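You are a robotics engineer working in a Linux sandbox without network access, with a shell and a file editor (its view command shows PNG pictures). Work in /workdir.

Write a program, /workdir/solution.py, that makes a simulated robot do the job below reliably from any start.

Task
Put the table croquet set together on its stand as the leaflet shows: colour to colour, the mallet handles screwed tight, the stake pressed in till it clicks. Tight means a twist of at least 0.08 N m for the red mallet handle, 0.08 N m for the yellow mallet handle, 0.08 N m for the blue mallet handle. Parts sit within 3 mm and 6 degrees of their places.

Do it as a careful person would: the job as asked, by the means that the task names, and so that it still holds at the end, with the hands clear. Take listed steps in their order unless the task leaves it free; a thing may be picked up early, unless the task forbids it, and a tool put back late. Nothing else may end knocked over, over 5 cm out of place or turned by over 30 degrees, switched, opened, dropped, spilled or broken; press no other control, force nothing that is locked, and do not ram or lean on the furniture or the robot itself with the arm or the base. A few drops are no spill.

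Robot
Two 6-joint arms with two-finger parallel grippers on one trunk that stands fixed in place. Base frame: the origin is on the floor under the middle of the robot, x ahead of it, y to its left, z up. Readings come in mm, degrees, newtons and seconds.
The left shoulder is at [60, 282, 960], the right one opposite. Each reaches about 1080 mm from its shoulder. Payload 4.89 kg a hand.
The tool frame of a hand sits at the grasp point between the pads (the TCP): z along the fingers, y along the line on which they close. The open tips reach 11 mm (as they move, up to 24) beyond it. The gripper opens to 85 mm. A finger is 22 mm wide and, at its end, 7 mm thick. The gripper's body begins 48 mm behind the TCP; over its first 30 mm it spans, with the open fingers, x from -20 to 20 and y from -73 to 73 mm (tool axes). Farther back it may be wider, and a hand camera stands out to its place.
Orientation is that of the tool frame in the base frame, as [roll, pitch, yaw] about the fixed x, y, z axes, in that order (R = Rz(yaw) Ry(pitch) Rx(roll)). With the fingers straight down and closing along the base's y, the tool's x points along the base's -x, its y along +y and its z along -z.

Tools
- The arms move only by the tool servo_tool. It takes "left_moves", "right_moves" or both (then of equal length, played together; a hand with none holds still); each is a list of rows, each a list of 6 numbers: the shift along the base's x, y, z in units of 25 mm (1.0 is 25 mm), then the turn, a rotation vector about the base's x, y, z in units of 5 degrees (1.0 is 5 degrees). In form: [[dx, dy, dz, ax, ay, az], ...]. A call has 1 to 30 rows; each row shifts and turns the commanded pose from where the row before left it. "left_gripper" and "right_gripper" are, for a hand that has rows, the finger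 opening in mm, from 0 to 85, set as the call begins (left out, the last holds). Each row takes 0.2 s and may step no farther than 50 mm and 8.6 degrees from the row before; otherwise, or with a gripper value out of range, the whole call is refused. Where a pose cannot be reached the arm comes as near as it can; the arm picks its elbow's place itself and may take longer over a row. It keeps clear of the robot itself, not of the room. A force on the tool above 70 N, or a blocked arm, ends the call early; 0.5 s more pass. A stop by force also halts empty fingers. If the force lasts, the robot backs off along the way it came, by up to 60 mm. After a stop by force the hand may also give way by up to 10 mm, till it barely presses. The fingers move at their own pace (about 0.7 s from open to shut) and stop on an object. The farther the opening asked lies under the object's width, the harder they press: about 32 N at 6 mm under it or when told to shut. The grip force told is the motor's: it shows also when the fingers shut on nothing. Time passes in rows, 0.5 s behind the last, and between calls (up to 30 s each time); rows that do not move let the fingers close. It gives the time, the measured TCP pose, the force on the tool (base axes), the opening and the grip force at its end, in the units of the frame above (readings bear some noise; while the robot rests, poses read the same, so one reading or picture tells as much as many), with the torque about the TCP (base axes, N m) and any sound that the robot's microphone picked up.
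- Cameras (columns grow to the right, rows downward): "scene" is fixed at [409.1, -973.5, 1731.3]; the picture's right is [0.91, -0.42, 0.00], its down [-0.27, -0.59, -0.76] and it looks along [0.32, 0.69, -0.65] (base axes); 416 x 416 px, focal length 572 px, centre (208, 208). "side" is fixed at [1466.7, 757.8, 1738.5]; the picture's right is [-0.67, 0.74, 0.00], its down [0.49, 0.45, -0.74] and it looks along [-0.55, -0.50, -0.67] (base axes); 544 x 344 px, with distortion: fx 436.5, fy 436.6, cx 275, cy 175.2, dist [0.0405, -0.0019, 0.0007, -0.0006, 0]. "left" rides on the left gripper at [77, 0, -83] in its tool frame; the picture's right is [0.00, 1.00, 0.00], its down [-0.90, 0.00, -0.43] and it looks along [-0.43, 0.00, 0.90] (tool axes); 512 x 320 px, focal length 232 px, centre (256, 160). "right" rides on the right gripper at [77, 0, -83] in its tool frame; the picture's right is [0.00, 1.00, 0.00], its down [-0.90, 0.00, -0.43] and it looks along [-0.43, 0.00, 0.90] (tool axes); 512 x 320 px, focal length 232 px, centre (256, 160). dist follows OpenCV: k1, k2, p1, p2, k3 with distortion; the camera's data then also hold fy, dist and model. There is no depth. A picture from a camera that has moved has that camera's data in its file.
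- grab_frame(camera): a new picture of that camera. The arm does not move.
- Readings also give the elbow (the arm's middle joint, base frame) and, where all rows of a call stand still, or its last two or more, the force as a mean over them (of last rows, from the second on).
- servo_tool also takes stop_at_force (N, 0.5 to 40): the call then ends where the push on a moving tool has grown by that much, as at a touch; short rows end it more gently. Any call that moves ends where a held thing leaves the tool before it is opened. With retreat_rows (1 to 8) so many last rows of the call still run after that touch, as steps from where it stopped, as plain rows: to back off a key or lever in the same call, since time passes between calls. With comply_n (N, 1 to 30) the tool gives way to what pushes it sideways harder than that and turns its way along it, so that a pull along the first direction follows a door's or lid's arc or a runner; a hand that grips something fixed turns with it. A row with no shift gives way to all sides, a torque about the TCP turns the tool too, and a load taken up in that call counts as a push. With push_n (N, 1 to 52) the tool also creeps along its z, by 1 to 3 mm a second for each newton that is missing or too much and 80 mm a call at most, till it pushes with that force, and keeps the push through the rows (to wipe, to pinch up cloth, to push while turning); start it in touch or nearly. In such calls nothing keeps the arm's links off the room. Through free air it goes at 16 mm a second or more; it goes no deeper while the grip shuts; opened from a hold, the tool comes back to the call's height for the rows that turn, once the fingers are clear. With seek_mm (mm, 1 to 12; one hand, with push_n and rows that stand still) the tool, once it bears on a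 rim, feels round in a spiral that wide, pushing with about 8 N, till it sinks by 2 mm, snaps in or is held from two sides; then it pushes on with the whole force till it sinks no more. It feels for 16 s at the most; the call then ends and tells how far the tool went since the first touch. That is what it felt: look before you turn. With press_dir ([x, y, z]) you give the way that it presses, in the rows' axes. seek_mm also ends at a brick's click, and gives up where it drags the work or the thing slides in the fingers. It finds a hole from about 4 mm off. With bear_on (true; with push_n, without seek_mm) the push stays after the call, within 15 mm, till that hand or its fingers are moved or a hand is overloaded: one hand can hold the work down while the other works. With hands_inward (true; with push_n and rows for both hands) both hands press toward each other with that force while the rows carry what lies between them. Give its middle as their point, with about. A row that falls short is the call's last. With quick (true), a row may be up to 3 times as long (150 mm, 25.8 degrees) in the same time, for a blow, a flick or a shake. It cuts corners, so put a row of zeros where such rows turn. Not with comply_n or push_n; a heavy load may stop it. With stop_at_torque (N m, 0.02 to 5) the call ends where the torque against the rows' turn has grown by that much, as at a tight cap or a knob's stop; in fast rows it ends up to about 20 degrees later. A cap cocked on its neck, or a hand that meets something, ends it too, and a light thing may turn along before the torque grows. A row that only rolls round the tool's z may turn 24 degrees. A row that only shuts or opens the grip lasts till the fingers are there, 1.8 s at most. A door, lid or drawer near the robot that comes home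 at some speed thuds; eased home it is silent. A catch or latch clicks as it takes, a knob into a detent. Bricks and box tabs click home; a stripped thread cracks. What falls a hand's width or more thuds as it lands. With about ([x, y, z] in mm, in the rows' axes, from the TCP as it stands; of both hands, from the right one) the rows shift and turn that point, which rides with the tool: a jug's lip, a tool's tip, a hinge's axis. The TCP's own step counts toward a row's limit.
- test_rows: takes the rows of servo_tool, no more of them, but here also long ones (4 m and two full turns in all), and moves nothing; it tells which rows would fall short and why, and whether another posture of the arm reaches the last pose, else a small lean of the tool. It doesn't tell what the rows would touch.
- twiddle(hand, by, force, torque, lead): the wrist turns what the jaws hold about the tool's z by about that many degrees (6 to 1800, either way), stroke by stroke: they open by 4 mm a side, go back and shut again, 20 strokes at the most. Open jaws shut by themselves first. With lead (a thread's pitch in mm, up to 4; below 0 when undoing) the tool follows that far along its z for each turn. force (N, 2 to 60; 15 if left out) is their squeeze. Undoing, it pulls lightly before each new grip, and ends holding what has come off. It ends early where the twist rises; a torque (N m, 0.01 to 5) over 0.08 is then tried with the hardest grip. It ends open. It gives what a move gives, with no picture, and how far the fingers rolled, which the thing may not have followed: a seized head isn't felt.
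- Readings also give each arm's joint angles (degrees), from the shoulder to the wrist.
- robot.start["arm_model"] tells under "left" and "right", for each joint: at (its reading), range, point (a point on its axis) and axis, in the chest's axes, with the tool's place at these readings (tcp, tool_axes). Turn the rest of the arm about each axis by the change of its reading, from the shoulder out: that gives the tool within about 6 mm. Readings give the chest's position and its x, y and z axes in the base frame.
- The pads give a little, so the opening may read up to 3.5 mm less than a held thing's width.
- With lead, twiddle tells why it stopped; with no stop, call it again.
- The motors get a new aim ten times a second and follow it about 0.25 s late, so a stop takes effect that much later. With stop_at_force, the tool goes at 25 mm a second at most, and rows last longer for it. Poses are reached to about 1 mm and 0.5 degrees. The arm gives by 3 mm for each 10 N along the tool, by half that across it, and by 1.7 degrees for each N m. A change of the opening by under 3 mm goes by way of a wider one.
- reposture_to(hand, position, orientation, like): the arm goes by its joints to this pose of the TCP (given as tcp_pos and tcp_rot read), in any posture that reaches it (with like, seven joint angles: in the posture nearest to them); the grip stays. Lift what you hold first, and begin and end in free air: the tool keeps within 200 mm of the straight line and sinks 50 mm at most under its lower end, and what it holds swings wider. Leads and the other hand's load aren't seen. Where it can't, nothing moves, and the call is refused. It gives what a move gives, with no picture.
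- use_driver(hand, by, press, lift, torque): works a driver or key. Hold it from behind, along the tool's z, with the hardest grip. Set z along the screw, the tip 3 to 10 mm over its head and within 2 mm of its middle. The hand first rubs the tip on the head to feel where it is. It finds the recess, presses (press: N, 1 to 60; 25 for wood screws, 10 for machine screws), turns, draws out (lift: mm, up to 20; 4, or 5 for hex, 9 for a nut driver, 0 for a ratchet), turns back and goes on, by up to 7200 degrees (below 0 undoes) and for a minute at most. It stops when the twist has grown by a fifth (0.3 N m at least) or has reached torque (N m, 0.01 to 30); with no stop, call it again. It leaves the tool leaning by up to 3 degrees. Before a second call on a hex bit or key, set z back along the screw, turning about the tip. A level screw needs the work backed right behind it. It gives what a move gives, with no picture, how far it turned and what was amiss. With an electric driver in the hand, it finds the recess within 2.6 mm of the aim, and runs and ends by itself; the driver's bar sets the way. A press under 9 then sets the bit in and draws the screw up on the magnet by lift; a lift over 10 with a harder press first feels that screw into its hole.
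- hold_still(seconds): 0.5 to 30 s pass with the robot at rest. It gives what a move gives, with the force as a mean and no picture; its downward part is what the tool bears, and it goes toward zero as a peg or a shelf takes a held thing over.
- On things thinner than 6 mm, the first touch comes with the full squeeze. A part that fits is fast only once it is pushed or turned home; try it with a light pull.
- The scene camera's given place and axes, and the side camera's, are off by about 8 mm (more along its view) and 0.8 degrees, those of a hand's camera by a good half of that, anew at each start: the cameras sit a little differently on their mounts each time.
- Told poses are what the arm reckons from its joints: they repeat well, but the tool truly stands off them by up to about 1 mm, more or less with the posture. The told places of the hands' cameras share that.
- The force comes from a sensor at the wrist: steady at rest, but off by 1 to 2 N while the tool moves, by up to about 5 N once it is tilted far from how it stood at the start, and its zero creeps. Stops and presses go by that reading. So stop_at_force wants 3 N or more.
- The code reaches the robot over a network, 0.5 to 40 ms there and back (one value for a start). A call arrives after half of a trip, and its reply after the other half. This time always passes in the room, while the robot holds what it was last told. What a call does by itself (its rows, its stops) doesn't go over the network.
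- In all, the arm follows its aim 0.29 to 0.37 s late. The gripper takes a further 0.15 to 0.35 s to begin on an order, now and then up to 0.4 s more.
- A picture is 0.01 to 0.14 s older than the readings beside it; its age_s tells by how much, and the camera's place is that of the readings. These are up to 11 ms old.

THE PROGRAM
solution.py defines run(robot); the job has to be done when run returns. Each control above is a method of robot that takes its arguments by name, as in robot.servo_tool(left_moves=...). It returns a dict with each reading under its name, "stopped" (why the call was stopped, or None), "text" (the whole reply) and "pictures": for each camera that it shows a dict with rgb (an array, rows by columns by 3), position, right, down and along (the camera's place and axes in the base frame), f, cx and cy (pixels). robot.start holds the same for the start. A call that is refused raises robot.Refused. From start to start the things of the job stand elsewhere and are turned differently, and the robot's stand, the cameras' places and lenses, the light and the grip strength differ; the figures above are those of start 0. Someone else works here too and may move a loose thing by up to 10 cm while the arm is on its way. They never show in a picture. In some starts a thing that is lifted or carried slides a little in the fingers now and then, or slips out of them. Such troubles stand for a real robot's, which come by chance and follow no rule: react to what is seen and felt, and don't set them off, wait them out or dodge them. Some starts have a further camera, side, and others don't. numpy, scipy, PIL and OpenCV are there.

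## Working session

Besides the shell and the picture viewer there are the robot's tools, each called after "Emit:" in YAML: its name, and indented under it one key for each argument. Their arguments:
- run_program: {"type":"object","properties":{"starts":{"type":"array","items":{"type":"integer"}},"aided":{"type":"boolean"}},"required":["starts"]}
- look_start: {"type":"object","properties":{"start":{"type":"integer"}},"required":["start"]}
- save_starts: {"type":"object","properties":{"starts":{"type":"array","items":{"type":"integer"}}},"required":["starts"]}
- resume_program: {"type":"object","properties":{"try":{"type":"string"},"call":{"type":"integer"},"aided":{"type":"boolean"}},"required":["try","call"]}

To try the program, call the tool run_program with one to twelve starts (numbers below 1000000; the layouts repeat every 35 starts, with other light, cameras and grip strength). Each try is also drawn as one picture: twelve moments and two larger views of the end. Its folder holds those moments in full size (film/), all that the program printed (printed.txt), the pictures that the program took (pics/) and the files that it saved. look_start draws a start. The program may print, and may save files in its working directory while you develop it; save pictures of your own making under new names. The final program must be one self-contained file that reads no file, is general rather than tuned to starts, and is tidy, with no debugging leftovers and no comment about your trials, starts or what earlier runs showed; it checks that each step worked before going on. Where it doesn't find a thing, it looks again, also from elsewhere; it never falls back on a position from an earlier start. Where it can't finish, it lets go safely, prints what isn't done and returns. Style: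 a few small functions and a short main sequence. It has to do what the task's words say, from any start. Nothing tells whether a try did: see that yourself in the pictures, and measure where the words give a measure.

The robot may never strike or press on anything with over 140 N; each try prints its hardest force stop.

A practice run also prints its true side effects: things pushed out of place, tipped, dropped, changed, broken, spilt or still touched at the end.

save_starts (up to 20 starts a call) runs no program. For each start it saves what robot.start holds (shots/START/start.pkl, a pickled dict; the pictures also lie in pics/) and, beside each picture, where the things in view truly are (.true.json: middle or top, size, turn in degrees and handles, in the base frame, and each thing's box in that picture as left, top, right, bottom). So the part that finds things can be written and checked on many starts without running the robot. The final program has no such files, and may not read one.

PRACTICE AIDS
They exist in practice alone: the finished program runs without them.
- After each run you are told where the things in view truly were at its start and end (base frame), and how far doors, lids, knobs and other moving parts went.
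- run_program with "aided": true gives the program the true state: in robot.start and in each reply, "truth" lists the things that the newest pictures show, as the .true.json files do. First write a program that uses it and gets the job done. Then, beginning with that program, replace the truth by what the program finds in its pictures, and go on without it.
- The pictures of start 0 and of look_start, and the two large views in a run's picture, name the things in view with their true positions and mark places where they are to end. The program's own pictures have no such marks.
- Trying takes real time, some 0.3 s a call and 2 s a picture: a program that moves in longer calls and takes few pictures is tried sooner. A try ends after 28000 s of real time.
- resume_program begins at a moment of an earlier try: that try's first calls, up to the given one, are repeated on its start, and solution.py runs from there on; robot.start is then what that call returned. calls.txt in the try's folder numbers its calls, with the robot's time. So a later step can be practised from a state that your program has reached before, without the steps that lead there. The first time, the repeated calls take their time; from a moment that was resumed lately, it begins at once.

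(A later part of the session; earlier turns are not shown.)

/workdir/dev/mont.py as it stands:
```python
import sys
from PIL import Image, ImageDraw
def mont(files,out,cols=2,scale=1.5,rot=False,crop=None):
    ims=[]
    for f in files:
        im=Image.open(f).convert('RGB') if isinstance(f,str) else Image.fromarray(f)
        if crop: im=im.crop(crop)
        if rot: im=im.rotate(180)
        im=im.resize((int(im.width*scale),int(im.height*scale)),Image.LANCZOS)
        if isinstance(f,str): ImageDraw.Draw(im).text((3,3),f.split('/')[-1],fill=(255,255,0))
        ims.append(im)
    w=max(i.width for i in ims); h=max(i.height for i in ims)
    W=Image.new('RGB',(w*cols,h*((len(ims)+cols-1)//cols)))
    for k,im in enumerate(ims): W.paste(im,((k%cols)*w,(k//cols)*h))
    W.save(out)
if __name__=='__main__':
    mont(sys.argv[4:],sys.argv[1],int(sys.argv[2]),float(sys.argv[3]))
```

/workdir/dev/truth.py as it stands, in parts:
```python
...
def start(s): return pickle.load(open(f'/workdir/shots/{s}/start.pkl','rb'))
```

View /workdir/v/a.png

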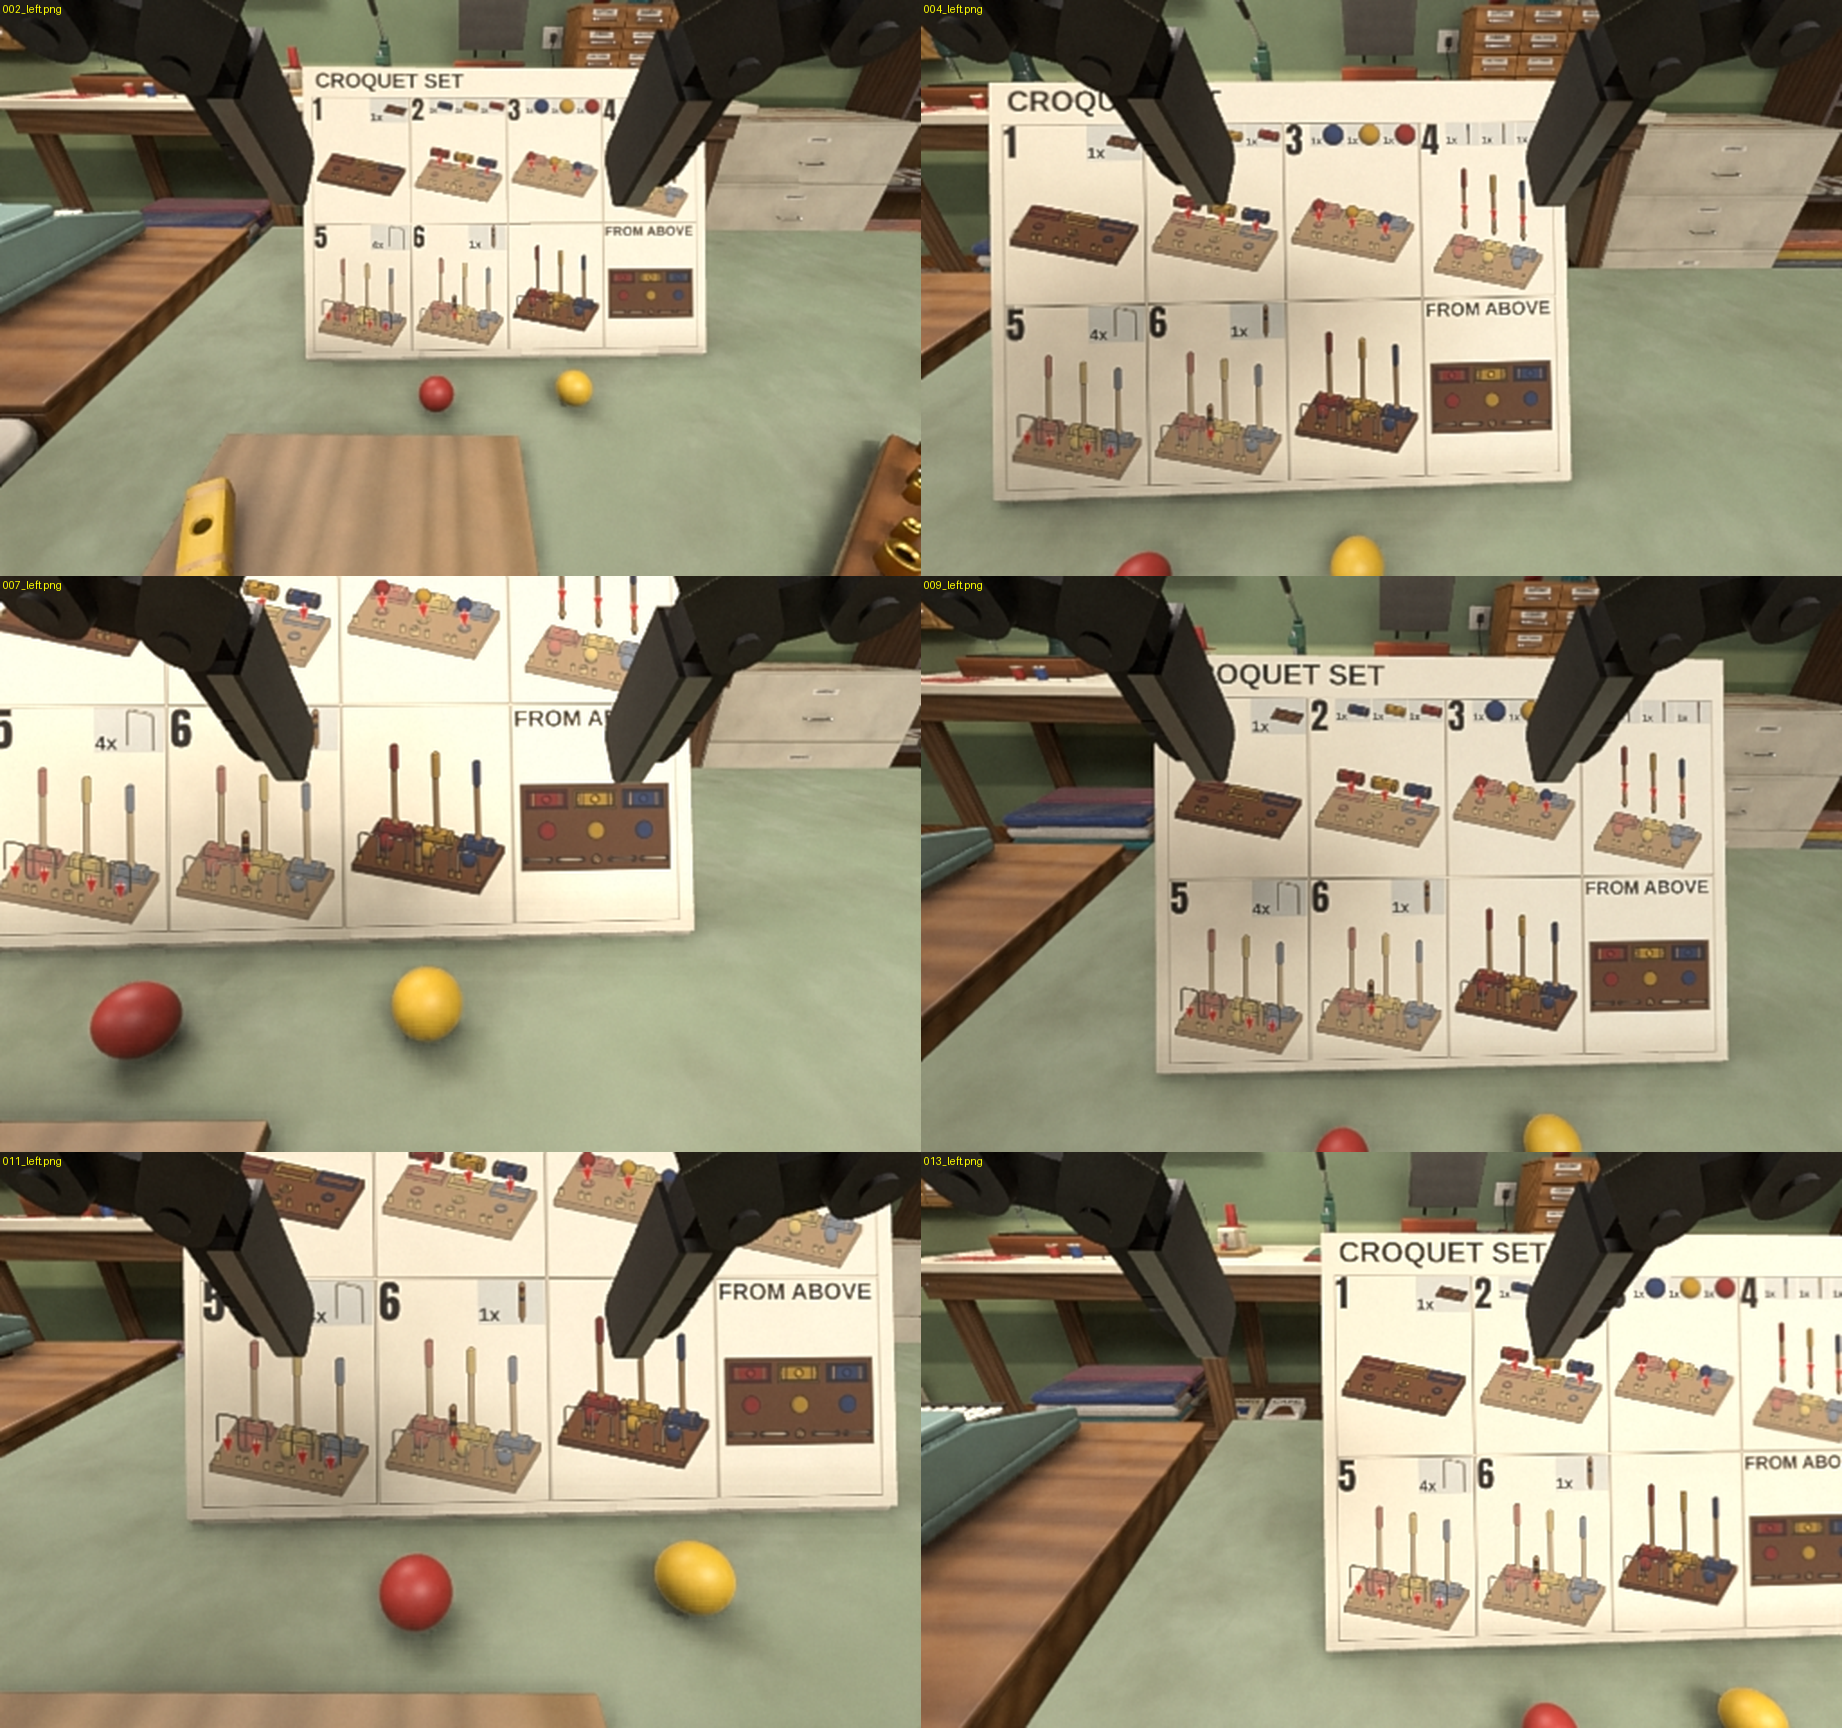

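View /workdir/v/b.png

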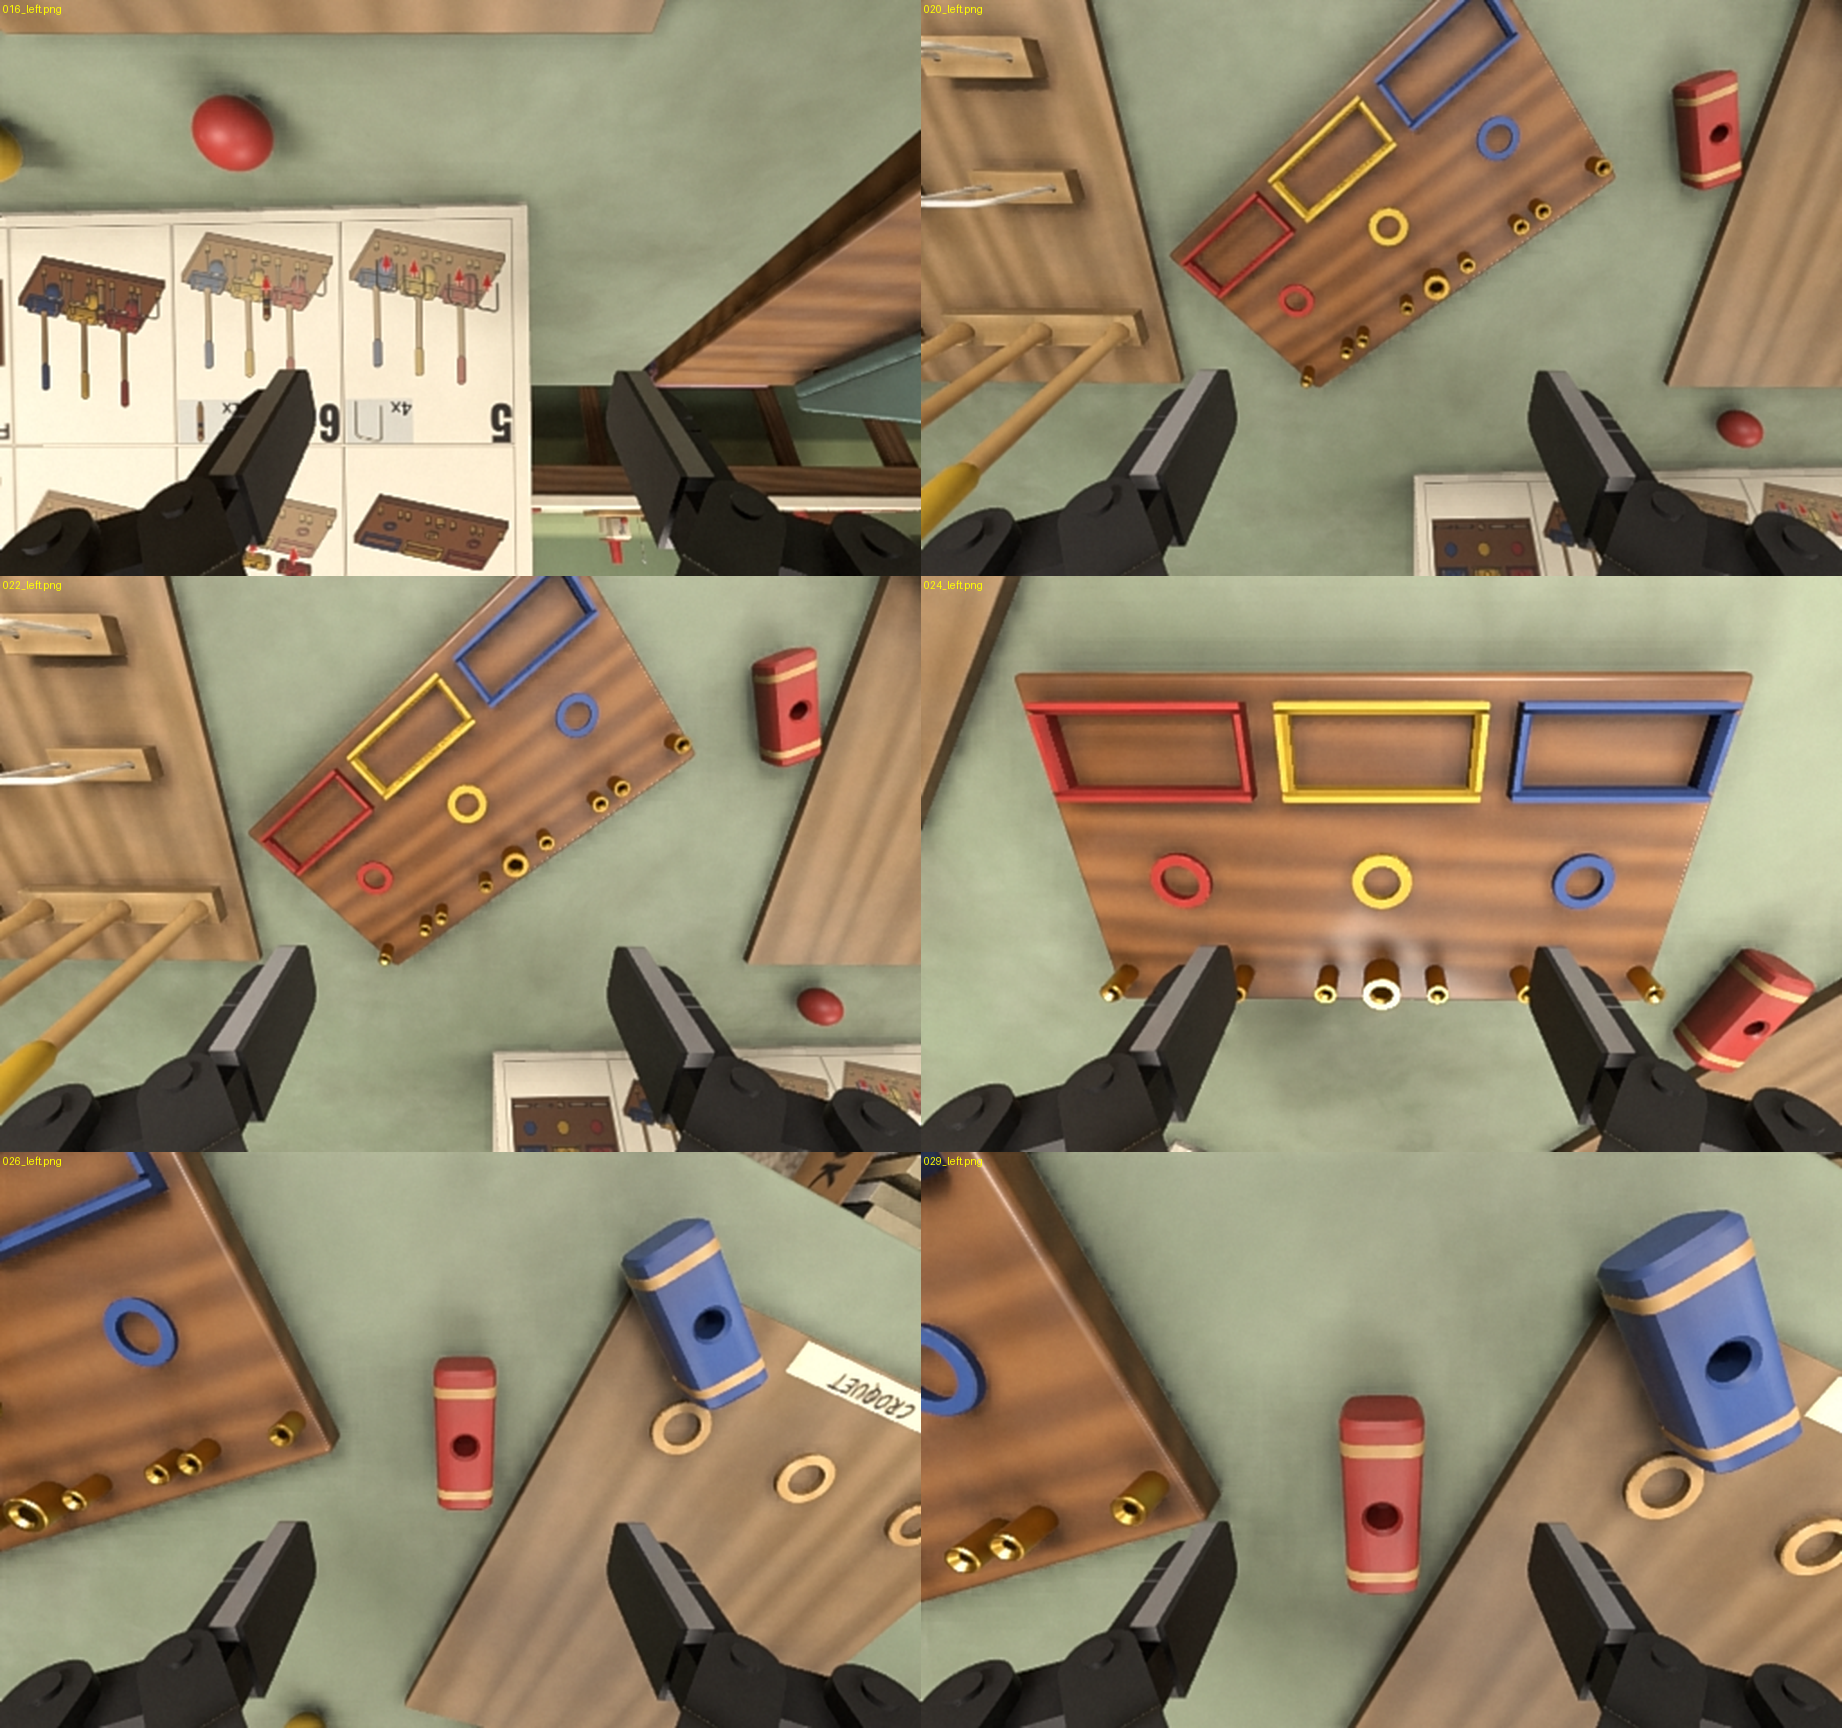

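View /workdir/v/c.png

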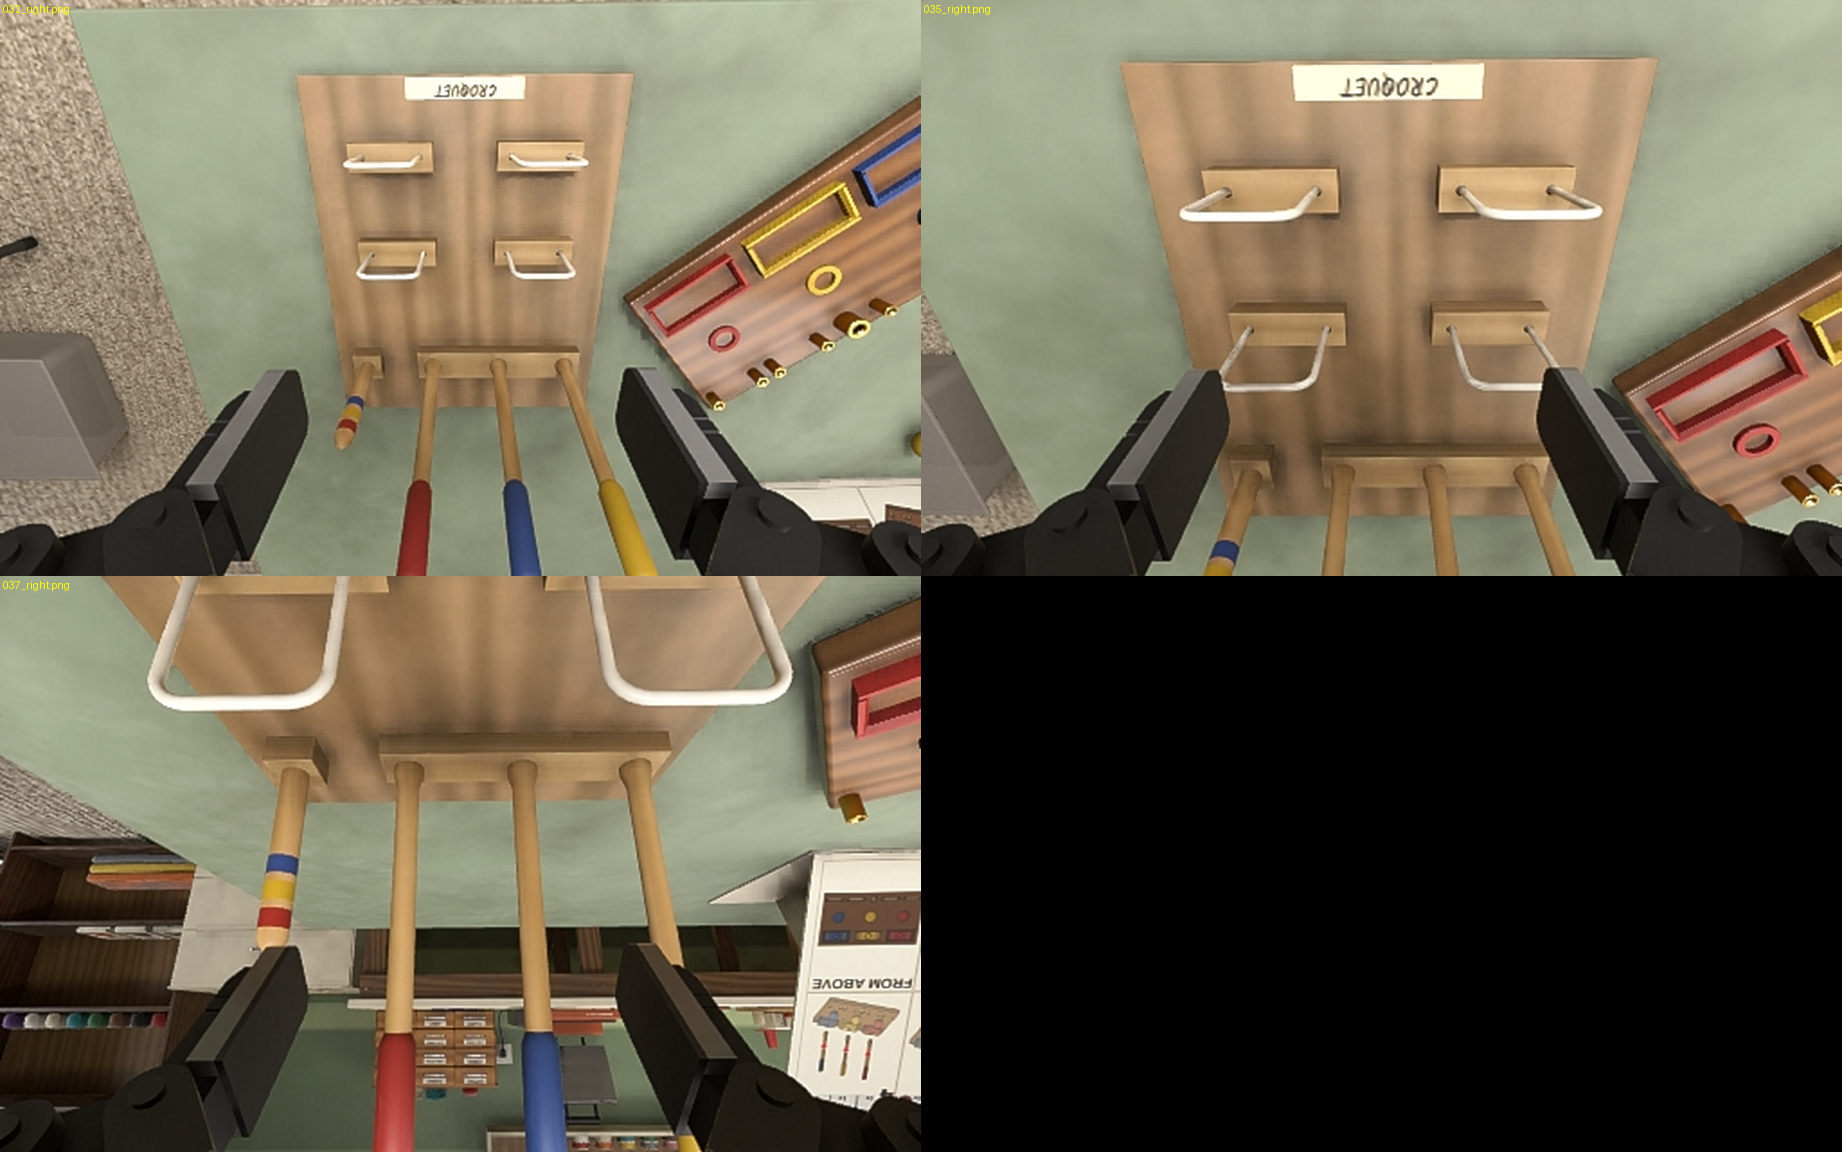

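```bash
cd /workdir; cat > dev/lib.py <<'E'
import numpy as np, pickle
from scipy.spatial.transform import Rotation as Rot
DOWN=np.diag([-1.,1,-1])
def rot(ax,a): return Rot.from_euler(ax,a,degrees=True).as_matrix()
def ori(yaw=0,pitch=0,roll=0): return rot('z',yaw)@rot('y',pitch)@rot('x',roll)@DOWN
class Bot:
    def __init__(s,robot): s.r=robot; s.S=dict(robot.start); s.log=[]
    def pose(s,h): return np.array(s.S[h+'_tcp_pos']), Rot.from_euler('xyz',s.S[h+'_tcp_rot'],degrees=True).as_matrix()
    def call(s,name,**kw):
        r=getattr(s.r,name)(**kw); s.S.update(r); return r
    def extra(s,r):
        return [l for l in r['text'].split('\n') if not l.startswith(('t:','left_','right_','chest','left joints','right joints'))]
    def go(s,h,p,R=None,step=40,grip=None,quiet=False,**kw):
        p0,R0=s.pose(h)
        if R is None: R=R0
        d=np.array(p)-p0; w=Rot.from_matrix(R@R0.T).as_rotvec(degrees=True)
        n=int(min(30,max(1,np.ceil(np.linalg.norm(d)/step),np.ceil(np.linalg.norm(w)/8))))
        if grip is not None: kw[h+'_gripper']=grip
        r=s.call('servo_tool',**{h+'_moves':[list(d/n/25)+list(w/n/5)]*n},**kw)
        if not quiet: s.show(h,r,np.round(p,1))
        return r
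    def show(s,h,r,tag=''):
        print(h,tag,'->',r[h+'_tcp_pos'],r[h+'_tcp_rot'],'F',r[h+'_force'],'M',r[h+'_moment'],'o',r[h+'_opening'],r[h+'_finger_force'],r['stopped'],r['t'],s.extra(r))
    def grip(s,h,w,n=1):
        r=s.call('servo_tool',**{h+'_moves':[[0]*6]*n,h+'_gripper':w}); s.show(h,r,'grip%g'%w); return r
    def snap(s,h,tag=''):
        r=s.r.grab_frame(camera=h); pic=r['pictures'][h]
        if h in('left','right'):
            p,R=s.pose(h); pic=dict(pic,p=p,R=R,opening=s.S[h+'_opening'],q=s.S[h+'_joint angles'])
        pic=dict(pic,hand=h,tag=tag,truth=r.get('truth')); s.log.append(pic); return pic
    def save(s): pickle.dump(s.log,open('log.pkl','wb'))
E
cat > solution.py <<'E'
import sys; sys.path.insert(0,'/workdir/dev')
from lib import *
def run(robot):
    b=Bot(robot)
    print(robot.start.get('truth'))
    c=np.array([824.,-45,758]); Rs=rot('z',130)
    L=lambda u,v,z: np.array([*(c+Rs@[u,v,0])[:2],z])
    h='left'
    for o in (85,60,40,20,0):
        b.grip(h,o); b.snap(h,'finger')
    b.go(h,[700,0,1000],ori(0))
    for p,y,pi,ro in [([780,-20,900],0,0,0),([780,-20,900],70,0,0),([780,-20,900],130,0,0),([800,-20,840],70,0,0),([800,-20,840],-40,0,0),([800,-20,880],-110,0,0),([780,-20,860],0,-25,0),([800,0,830],0,-10,-30),([760,0,850],0,20,0)]:
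        b.go(h,p,ori(y,pi,ro)); b.snap(h,'stand')
    b.go(h,[650,300,1000],ori(0))
    h='right'
    for o in (85,60,40,20,0):
        b.grip(h,o); b.snap(h,'finger')
    b.go(h,[750,-100,1000],ori(0))
    for p,y,pi,ro in [([800,-60,900],0,0,0),([800,-60,900],40,0,0),([800,-60,900],130,0,0),(L(0,-40,810),130,0,0),(L(-80,-55,800),40,0,0),(L(0,-55,800),40,0,0),(L(0,0,790),40,0,0),(L(0,40,790),40,0,0),([800,-20,840],-50,0,0),([800,-20,860],-120,0,0),([780,-20,860],0,-25,0),(L(0,-30,790),40,-35,0),([780,-40,850],0,20,0)]:
        b.go(h,p,ori(y,pi,ro)); b.snap(h,'stand')
    b.go(h,L(44,0,800),ori(40))
    b.go(h,L(44,0,750),ori(40),step=2,stop_at_force=4)
    b.go(h,L(44,0,800),ori(40))
    b.go(h,[700,-100,800],ori(40))
    b.go(h,[660,-100,745],ori(40),step=2,stop_at_force=4)
    b.go(h,[660,-100,735],ori(40),step=2,stop_at_force=4)
    b.go(h,[660,-100,900],ori(0))
    for k in range(4):
        b.go(h,[660+k*.5,-100,900],ori(0))
    for k in range(3):
        r=b.call('servo_tool',right_moves=[[0]*6]); b.show(h,r,'zero')
    for k in range(5):
        r=b.call('servo_tool',right_moves=[[0.01,0,0,0,0,0]]); b.show(h,r,'.25')
    b.save()
E
```

```text
(no output)
```

Emit:
run_program:
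  starts: [0]
  aided: true

```text
start 0: the program ran to its end; ended at 100 s after 86 calls; force stops 0; side effects: none; picture: runs/005_start0/film.png
truly, at the start (base frame, mm): croquet stand middle [824.0, -45.0, 758.0], turned 130.0 degrees; red mallet head middle [769.0, 160.0, 753.0], turned 22.0 degrees; red croquet ball middle [1013.0, 270.0, 756.0], turned 105.0 degrees; yellow mallet head middle [884.0, 404.0, 761.0], turned -156.0 degrees; yellow croquet ball middle [1022.0, 144.0, 756.0], turned 107.0 degrees; blue mallet head middle [688.0, 221.0, 761.0], turned 56.0 degrees; blue croquet ball middle [703.0, 411.0, 764.0], turned 45.0 degrees; wire hoop middle [727.0, -282.0, 782.0], turned -90.0 degrees; wire hoop middle [802.0, -282.0, 782.0], turned -90.0 degrees; wire hoop middle [727.0, -392.0, 782.0], turned -90.0 degrees; wire hoop middle [802.0, -392.0, 782.0], turned -90.0 degrees; red mallet handle middle [913.0, -367.0, 849.0], turned -90.0 degrees; yellow mallet handle middle [914.0, -247.0, 849.0], turned -90.0 degrees; blue mallet handle middle [914.0, -307.0, 849.0], turned -90.0 degrees; striped stake middle [913.0, -427.0, 803.0], turned -90.0 degrees; croquet parts board middle [825.0, 320.0, 746.0], turned -90.0 degrees
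truly, at the end (base frame, mm): croquet stand middle [886.0, -28.0, 758.0], turned 133.0 degrees; red mallet head middle [769.0, 160.0, 753.0], turned 22.0 degrees; red croquet ball middle [1013.0, 270.0, 756.0], turned 105.0 degrees; yellow mallet head middle [884.0, 404.0, 761.0], turned -156.0 degrees; yellow croquet ball middle [1022.0, 144.0, 756.0], turned 107.0 degrees; blue mallet head middle [688.0, 221.0, 761.0], turned 56.0 degrees; blue croquet ball middle [703.0, 411.0, 764.0], turned 45.0 degrees; wire hoop middle [727.0, -282.0, 782.0], turned -90.0 degrees; wire hoop middle [802.0, -282.0, 782.0], turned -90.0 degrees; wire hoop middle [727.0, -392.0, 782.0], turned -90.0 degrees; wire hoop middle [802.0, -392.0, 782.0], turned -90.0 degrees; red mallet handle middle [913.0, -367.0, 849.0], turned -90.0 degrees; yellow mallet handle middle [914.0, -247.0, 849.0], turned -90.0 degrees; blue mallet handle middle [914.0, -307.0, 849.0], turned -90.0 degrees; striped stake middle [913.0, -427.0, 803.0], turned -90.0 degrees; croquet parts board middle [825.0, 320.0, 746.0], turned -90.0 degrees
0.05, -0.05, 0.0] o 0.0 23.9 stopped in row 22 (right hand): the force on the tool changed by as much as was asked; the commanded pose now lies on the row's line, as far along as the tool got 86.0 ["stopped in row 22 (right hand): the force on the tool changed by as much as was asked; the commanded pose now lies on the row's line, as far along as the tool got"]
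right [ 660 -100  735] -> [673.6, -100.3, 764.1] [-180.0, -0.1, -139.7] F [-0.1, 0.4, 0.2] M [-0.05, 0.02, 0.0] o 0.0 23.4 stopped in row 3 (right hand): the force on the tool changed by as much as was asked; the commanded pose now lies on the row's line, as far along as the tool got 87.2 ["stopped in row 3 (right hand): the force on the tool changed by as much as was asked; the commanded pose now lies on the row's line, as far along as the tool got"]
right [ 660 -100  900] -> [659.4, -100.7, 900.0] [-179.9, 0.1, 179.6] F [-0.2, 0.2, -0.6] M [-0.03, -0.05, -0.02] o 0.0 23.8 None 89.1 []
right [ 660. -100.  900.] -> [660.6, -100.0, 899.4] [-179.9, 0.0, -179.9] F [-0.5, 0.6, -0.6] M [-0.08, -0.09, 0.01] o 0.0 24.6 None 90.0 []
right [ 660.5 -100.   900. ] -> [660.4, -99.8, 899.6] [-179.9, 0.0, -179.9] F [-0.2, 0.1, -0.7] M [0.0, -0.04, 0.0] o 0.0 23.4 None 90.9 []
right [ 661. -100.  900.] -> [660.6, -99.6, 900.7] [-179.9, 0.0, -179.9] F [0.0, 0.3, -0.5] M [-0.05, -0.01, -0.02] o 0.0 23.8 None 91.8 []
right [ 661.5 -100.   900. ] -> [661.5, -100.0, 899.6] [179.6, 0.2, 179.6] F [-0.2, 0.1, 0.0] M [-0.01, -0.03, 0.0] o 0.0 23.6 None 92.7 []
right zero -> [661.5, -100.0, 899.6] [179.6, 0.2, 179.6] F [-0.2, 0.6, -0.2] M [-0.07, -0.04, 0.0] o 0.0 23.5 None 93.6 []
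right zero -> [661.5, -100.0, 899.6] [179.6, 0.2, 179.6] F [0.0, 0.1, -0.4] M [0.0, -0.01, 0.01] o 0.0 24.2 None 94.5 []
right zero -> [661.5, -100.0, 899.6] [179.6, 0.2, 179.6] F [0.2, 0.1, -0.2] M [-0.01, 0.02, 0.01] o 0.0 24.1 None 95.3 []
right .25 -> [661.5, -100.0, 899.6] [179.6, 0.2, 179.6] F [-0.1, 0.1, -0.4] M [-0.01, -0.02, 0.01] o 0.0 23.9 None 96.2 []
right .25 -> [662.6, -100.4, 899.9] [179.6, 0.2, 179.6] F [-0.2, 0.1, -0.4] M [-0.01, -0.04, -0.01] o 0.0 23.4 None 97.2 []
right .25 -> [662.6, -100.4, 899.9] [179.6, 0.2, 179.6] F [-0.2, 0.2, -0.1] M [-0.02, -0.04, 0.0] o 0.0 23.8 None 98.0 []
right .25 -> [662.6, -100.4, 899.9] [179.6, 0.2, 179.6] F [-0.4, 0.4, -0.4] M [-0.05, -0.07, 0.01] o 0.0 23.1 None 98.9 []
right .25 -> [662.6, -100.4, 899.9] [179.6, 0.2, 179.6] F [-0.2, 0.2, 0.1] M [-0.01, -0.02, -0.01] o 0.0 23.9 None 99.8 []
```

```bash
cd /workdir; head -c 700 runs/005_start0/printed.txt; echo; tail -n +2 runs/005_start0/printed.txt | head -42 | cut -c1-210
```

```text
[{'name': 'croquet stand', 'centre': [824.0, -45.0, 758.0], 'size': [270.0, 155.0, 36.0], 'yaw': 130.0, 'tilt': 0, 'foot_top_z': [740.0, 776.0]}, {'name': 'red mallet head', 'centre': [769.0, 160.0, 753.0], 'size': [66.0, 26.0, 26.0], 'yaw': 22.0, 'tilt': 0, 'foot_top_z': [740.0, 766.0]}, {'name': 'red croquet ball', 'centre': [1013.0, 270.0, 756.0], 'size': [32.0, 32.0, 32.0], 'yaw': 105.0, 'tilt': 0, 'foot_top_z': [740.0, 772.0]}, {'name': 'yellow mallet head', 'centre': [884.0, 404.0, 761.0], 'size': [66.0, 26.0, 26.0], 'yaw': -156.0, 'tilt': 0, 'foot_top_z': [748.0, 774.0]}, {'name': 'yellow croquet ball', 'centre': [1022.0, 144.0, 756.0], 'size': [32.0, 32.0, 32.0], 'yaw': 107.0, 'tilt'
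left grip85 -> [545.4, 287.4, 1054.2] [180.0, -0.1, -180.0] F [0.2, -0.2, 0.2] M [0.03, 0.03, -0.01] o 85.2 0.1 None 1.6 []
left grip60 -> [545.4, 287.4, 1054.1] [180.0, -0.1, -180.0] F [-0.3, 0.3, 0.2] M [-0.03, -0.04, 0.0] o 60.4 0.1 None 2.9 []
left grip40 -> [545.4, 287.4, 1054.1] [180.0, -0.1, -180.0] F [0.2, 0.6, 0.0] M [-0.08, 0.02, 0.0] o 40.4 0.0 None 4.5 []
left grip20 -> [545.4, 287.4, 1054.1] [180.0, -0.1, -180.0] F [0.3, 0.4, 0.2] M [-0.05, 0.05, 0.0] o 20.4 0.1 None 5.8 []
left grip0 -> [545.4, 287.4, 1054.1] [180.0, -0.1, -180.0] F [0.2, 0.6, -0.1] M [-0.09, 0.03, -0.01] o 0.0 23.0 None 7.2 []
left [ 700    0 1000] -> [700.0, -0.3, 999.6] [179.9, -0.2, -180.0] F [-0.3, 0.1, 0.0] M [-0.02, -0.05, 0.01] o 0.0 22.6 None 9.7 []
left [780 -20 900] -> [779.9, -19.7, 900.1] [-179.9, 0.1, 180.0] F [-0.1, -0.1, 0.3] M [0.01, -0.02, 0.0] o 0.0 22.6 None 11.2 []
left [780 -20 900] -> [780.1, -19.6, 899.9] [180.0, 0.3, -109.7] F [-0.1, -0.2, 0.2] M [0.01, -0.01, 0.01] o 0.0 22.7 None 13.7 []
left [780 -20 900] -> [780.2, -19.5, 900.6] [180.0, -0.2, -50.1] F [-0.2, 0.2, 0.2] M [-0.02, -0.03, 0.0] o 0.0 23.3 None 16.1 []
left [800 -20 840] -> [800.0, -19.9, 839.9] [179.8, -0.1, -110.1] F [-0.3, 0.1, 0.6] M [0.0, -0.06, 0.0] o 0.0 23.3 None 18.4 []
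left [800 -20 840] -> [800.0, -19.8, 839.8] [-179.6, -0.1, 139.9] F [-0.1, 0.0, 0.1] M [0.01, -0.03, 0.0] o 0.0 23.3 None 22.0 []
left [800 -20 880] -> [800.6, -19.9, 880.7] [180.0, 0.2, 69.8] F [-0.1, 0.1, -0.8] M [-0.01, -0.03, -0.01] o 0.0 23.0 None 24.5 []
left [780 -20 860] -> [779.3, -20.5, 858.9] [179.8, 24.9, -179.9] F [0.4, -0.2, -0.1] M [0.03, 0.08, 0.03] o 0.0 23.6 None 28.3 []
left [800   0 830] -> [799.4, 0.7, 830.1] [-149.9, 10.1, -179.9] F [0.2, -0.5, 1.0] M [0.1, 0.04, 0.01] o 0.0 22.9 None 30.0 []
left [760   0 850] -> [760.1, -0.5, 849.8] [179.9, -19.7, -179.8] F [0.2, 1.1, 0.3] M [-0.14, 0.02, 0.05] o 0.0 23.0 None 31.9 []
left [ 650  300 1000] -> [650.1, 300.8, 1000.0] [-179.9, -0.3, -179.9] F [0.3, -0.6, 0.2] M [0.1, 0.05, -0.01] o 0.0 23.1 None 34.5 []
right grip85 -> [531.7, -177.7, 1130.5] [180.0, 0.0, 180.0] F [0.1, 0.2, 0.0] M [-0.03, 0.01, 0.01] o 85.2 0.0 None 35.4 []
right grip60 -> [531.7, -177.7, 1130.6] [180.0, 0.0, 180.0] F [-0.2, 0.0, 0.0] M [0.0, -0.04, 0.01] o 60.4 0.1 None 36.7 []
right grip40 -> [531.7, -177.7, 1130.6] [180.0, 0.0, 180.0] F [-0.1, 0.1, 0.0] M [-0.02, -0.02, 0.0] o 40.4 0.0 None 38.5 []
right grip20 -> [531.7, -177.7, 1130.5] [180.0, 0.0, 180.0] F [-0.4, -0.1, 0.0] M [0.03, -0.06, 0.0] o 20.4 0.1 None 39.8 []
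right grip0 -> [531.7, -177.7, 1130.6] [180.0, 0.0, 180.0] F [-0.1, -0.3, 0.1] M [0.06, -0.02, 0.0] o 0.0 23.6 None 41.6 []
right [ 750 -100 1000] -> [749.6, -100.4, 999.9] [180.0, 0.0, 180.0] F [0.0, -0.1, -0.3] M [0.01, -0.02, -0.01] o 0.0 23.6 None 44.6 []
right [800 -60 900] -> [800.3, -59.5, 900.2] [-179.9, -0.1, 180.0] F [0.2, 0.0, -0.2] M [0.0, 0.01, -0.01] o 0.0 24.0 None 45.9 []
right [800 -60 900] -> [800.2, -61.0, 899.8] [-180.0, 0.0, -139.9] F [0.0, 0.2, 0.0] M [-0.03, 0.01, -0.01] o 0.0 23.3 None 47.9 []
right [800 -60 900] -> [800.6, -59.8, 900.3] [179.9, 0.0, -50.0] F [-0.1, -0.1, 0.1] M [0.0, -0.03, 0.0] o 0.0 23.5 None 51.2 []
right [854.6 -19.3 810. ] -> [853.9, -18.5, 809.8] [179.7, 0.0, -50.1] F [-0.1, 0.4, -0.2] M [-0.05, -0.02, -0.01] o 0.0 23.3 None 52.5 []
right [917.6 -70.9 800. ] -> [916.8, -72.9, 800.5] [-179.6, 0.4, -140.2] F [-0.3, 0.2, 0.1] M [-0.04, -0.06, -0.01] o 0.0 23.8 None 55.8 []
right [866.1  -9.6 800. ] -> [867.0, -8.5, 798.8] [179.9, 0.0, -139.7] F [-0.3, 0.1, -0.2] M [-0.02, -0.07, 0.01] o 0.0 24.4 None 58.0 []
right [824. -45. 790.] -> [825.1, -44.1, 793.0] [179.9, 0.2, -140.2] F [2.0, 1.8, 3.1] M [-0.13, 0.09, 0.0] o 0.0 23.4 None 59.2 []
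right [793.4 -70.7 790. ] -> [793.0, -71.7, 786.7] [-179.8, -0.2, -140.2] F [0.4, -0.1, 0.0] M [0.01, 0.06, 0.01] o 0.0 23.8 None 60.4 []
right [800 -20 840] -> [799.9, -19.2, 840.1] [179.9, -0.1, 130.1] F [0.2, 0.5, -0.4] M [-0.07, 0.01, -0.01] o 0.0 24.3 None 63.5 []
right [800 -20 860] -> [800.4, -20.4, 859.7] [179.9, -0.2, 60.1] F [-0.3, 0.2, -0.4] M [-0.03, -0.06, -0.01] o 0.0 23.3 None 66.0 []
right [780 -20 860] -> [778.9, -20.3, 860.2] [-179.7, 25.2, -179.6] F [-0.4, 0.1, -0.5] M [0.0, -0.12, 0.03] o 0.0 23.7 None 70.0 []
right [847.  -25.7 790. ] -> [847.3, -25.8, 790.4] [-180.0, 34.8, -140.1] F [-0.4, 0.0, -0.9] M [0.07, -0.09, 0.03] o 0.0 23.8 None 71.9 []
right [780 -40 850] -> [779.2, -40.0, 849.0] [-180.0, -19.8, -179.9] F [0.4, 0.7, -0.5] M [-0.08, 0.1, -0.01] o 0.0 23.7 None 74.5 []
right [795.7 -11.3 800. ] -> [796.8, -11.1, 799.6] [-179.8, -0.3, -140.1] F [-0.4, -0.3, 0.1] M [0.05, -0.07, 0.01] o 0.0 24.0 None 76.4 []
right [795.7 -11.3 750. ] -> [797.3, -10.7, 791.5] [-179.8, -0.2, -140.2] F [0.5, 0.9, -0.2] M [-0.04, -0.04, 0.0] o 0.0 23.3 stopped in row 7 (right hand): the force on the tool changed by as much as was asked
right [795.7 -11.3 800. ] -> [794.6, -11.8, 800.0] [179.5, 0.1, -140.2] F [0.1, 0.1, -0.6] M [-0.02, 0.0, 0.0] o 0.0 23.9 None 79.3 []
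right [ 700 -100  800] -> [700.3, -100.4, 800.1] [-180.0, 0.0, -139.8] F [0.0, 0.5, -0.1] M [-0.07, -0.01, 0.0] o 0.0 23.7 None 80.9 []
right [ 660 -100  745] -> [673.8, -100.3, 764.1] [-180.0, -0.1, -139.7] F [-0.6, 0.3, 0.4] M [-0.05, -0.05, 0.0] o 0.0 23.9 stopped in row 22 (right hand): the force on the tool changed by as much as was asked;
right [ 660 -100  735] -> [673.6, -100.3, 764.1] [-180.0, -0.1, -139.7] F [-0.1, 0.4, 0.2] M [-0.05, 0.02, 0.0] o 0.0 23.4 stopped in row 3 (right hand): the force on the tool changed by as much as was asked; t
right [ 660 -100  900] -> [659.4, -100.7, 900.0] [-179.9, 0.1, 179.6] F [-0.2, 0.2, -0.6] M [-0.03, -0.05, -0.02] o 0.0 23.8 None 89.1 []
```

View /workdir/runs/005_start0/film.png

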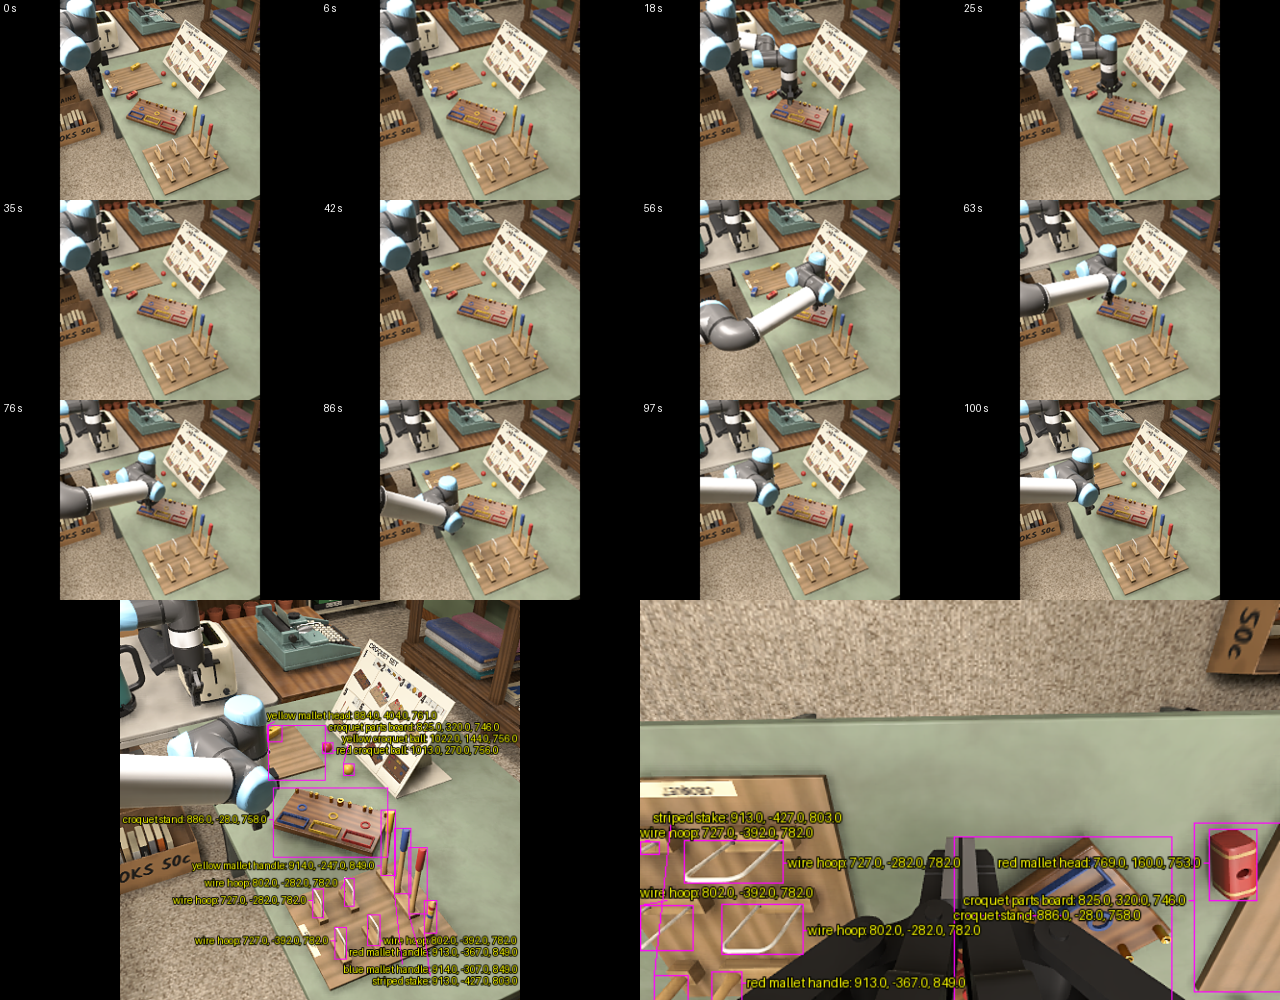

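```bash
cd /workdir; python3 -c "
import pickle,sys; sys.path.insert(0,'dev')
from mont import *
L=pickle.load(open('runs/005_start0/log.pkl','rb'))
for i,p in enumerate(L): print(i,p['hand'],p['tag'],p['p'],[(t['centre'],t['yaw']) for t in p['truth'] or [] if 'stand' in t['name']],p['age_s'])
mont([L[i]['rgb'] for i in (0,2,3,4,23,24,25,26,30)],'v/a.png',3,1.1)
"
```

```text
0 left finger [ 545.4  287.4 1054.2] [([824.0, -45.0, 758.0], 130.0)] 0.091
1 left finger [ 545.4  287.4 1054.1] [([824.0, -45.0, 758.0], 130.0)] 0.103
2 left finger [ 545.4  287.4 1054.1] [([824.0, -45.0, 758.0], 130.0)] 0.103
3 left finger [ 545.4  287.4 1054.1] [([824.0, -45.0, 758.0], 130.0)] 0.082
4 left finger [ 545.4  287.4 1054.1] [([824.0, -45.0, 758.0], 130.0)] 0.105
5 left stand [779.9 -19.7 900.1] [([824.0, -45.0, 758.0], 130.0)] 0.095
6 left stand [780.1 -19.6 899.9] [([824.0, -45.0, 758.0], 130.0)] 0.08
7 left stand [780.2 -19.5 900.6] [([824.0, -45.0, 758.0], 130.0)] 0.106
8 left stand [800.  -19.9 839.9] [([850.0, -38.0, 758.0], 132.0)] 0.089
9 left stand [800.  -19.8 839.8] [([888.0, -27.0, 758.0], 133.0)] 0.078
10 left stand [800.6 -19.9 880.7] [([888.0, -27.0, 758.0], 133.0)] 0.105
11 left stand [779.3 -20.5 858.9] [([888.0, -27.0, 758.0], 133.0)] 0.095
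12 left stand [7.994e+02 7.000e-01 8.301e+02] [([888.0, -27.0, 758.0], 133.0)] 0.086
13 left stand [ 7.601e+02 -5.000e-01  8.498e+02] [([888.0, -27.0, 758.0], 133.0)] 0.1
14 right finger [ 531.7 -177.7 1130.5] [([888.0, -27.0, 758.0], 133.0)] 0.089
15 right finger [ 531.7 -177.7 1130.6] [([888.0, -27.0, 758.0], 133.0)] 0.101
16 right finger [ 531.7 -177.7 1130.6] [([888.0, -27.0, 758.0], 133.0)] 0.092
17 right finger [ 531.7 -177.7 1130.5] [([888.0, -27.0, 758.0], 133.0)] 0.104
18 right finger [ 531.7 -177.7 1130.6] [([888.0, -27.0, 758.0], 133.0)] 0.095
19 right stand [800.3 -59.5 900.2] [([888.0, -27.0, 758.0], 133.0)] 0.107
20 right stand [800.2 -61.  899.8] [([888.0, -27.0, 758.0], 133.0)] 0.088
21 right stand [800.6 -59.8 900.3] [([888.0, -27.0, 758.0], 133.0)] 0.103
22 right stand [853.9 -18.5 809.8] [([888.0, -27.0, 758.0], 133.0)] 0.082
23 right stand [916.8 -72.9 800.5] [([888.0, -27.0, 758.0], 133.0)] 0.086
24 right stand [867.   -8.5 798.8] [([888.0, -27.0, 758.0], 133.0)] 0.079
25 right stand [825.1 -44.1 793. ] [([887.0, -28.0, 758.0], 133.0)] 0.1
26 right stand [793.  -71.7 786.7] [([887.0, -28.0, 758.0], 133.0)] 0.088
27 right stand [799.9 -19.2 840.1] [([887.0, -28.0, 758.0], 133.0)] 0.108
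28 right stand [800.4 -20.4 859.7] [([887.0, -28.0, 758.0], 133.0)] 0.093
29 right stand [778.9 -20.3 860.2] [([887.0, -28.0, 758.0], 133.0)] 0.093
30 right stand [847.3 -25.8 790.4] [([887.0, -28.0, 758.0], 133.0)] 0.108
31 right stand [779.2 -40.  849. ] [([886.0, -28.0, 758.0], 133.0)] 0.102
```

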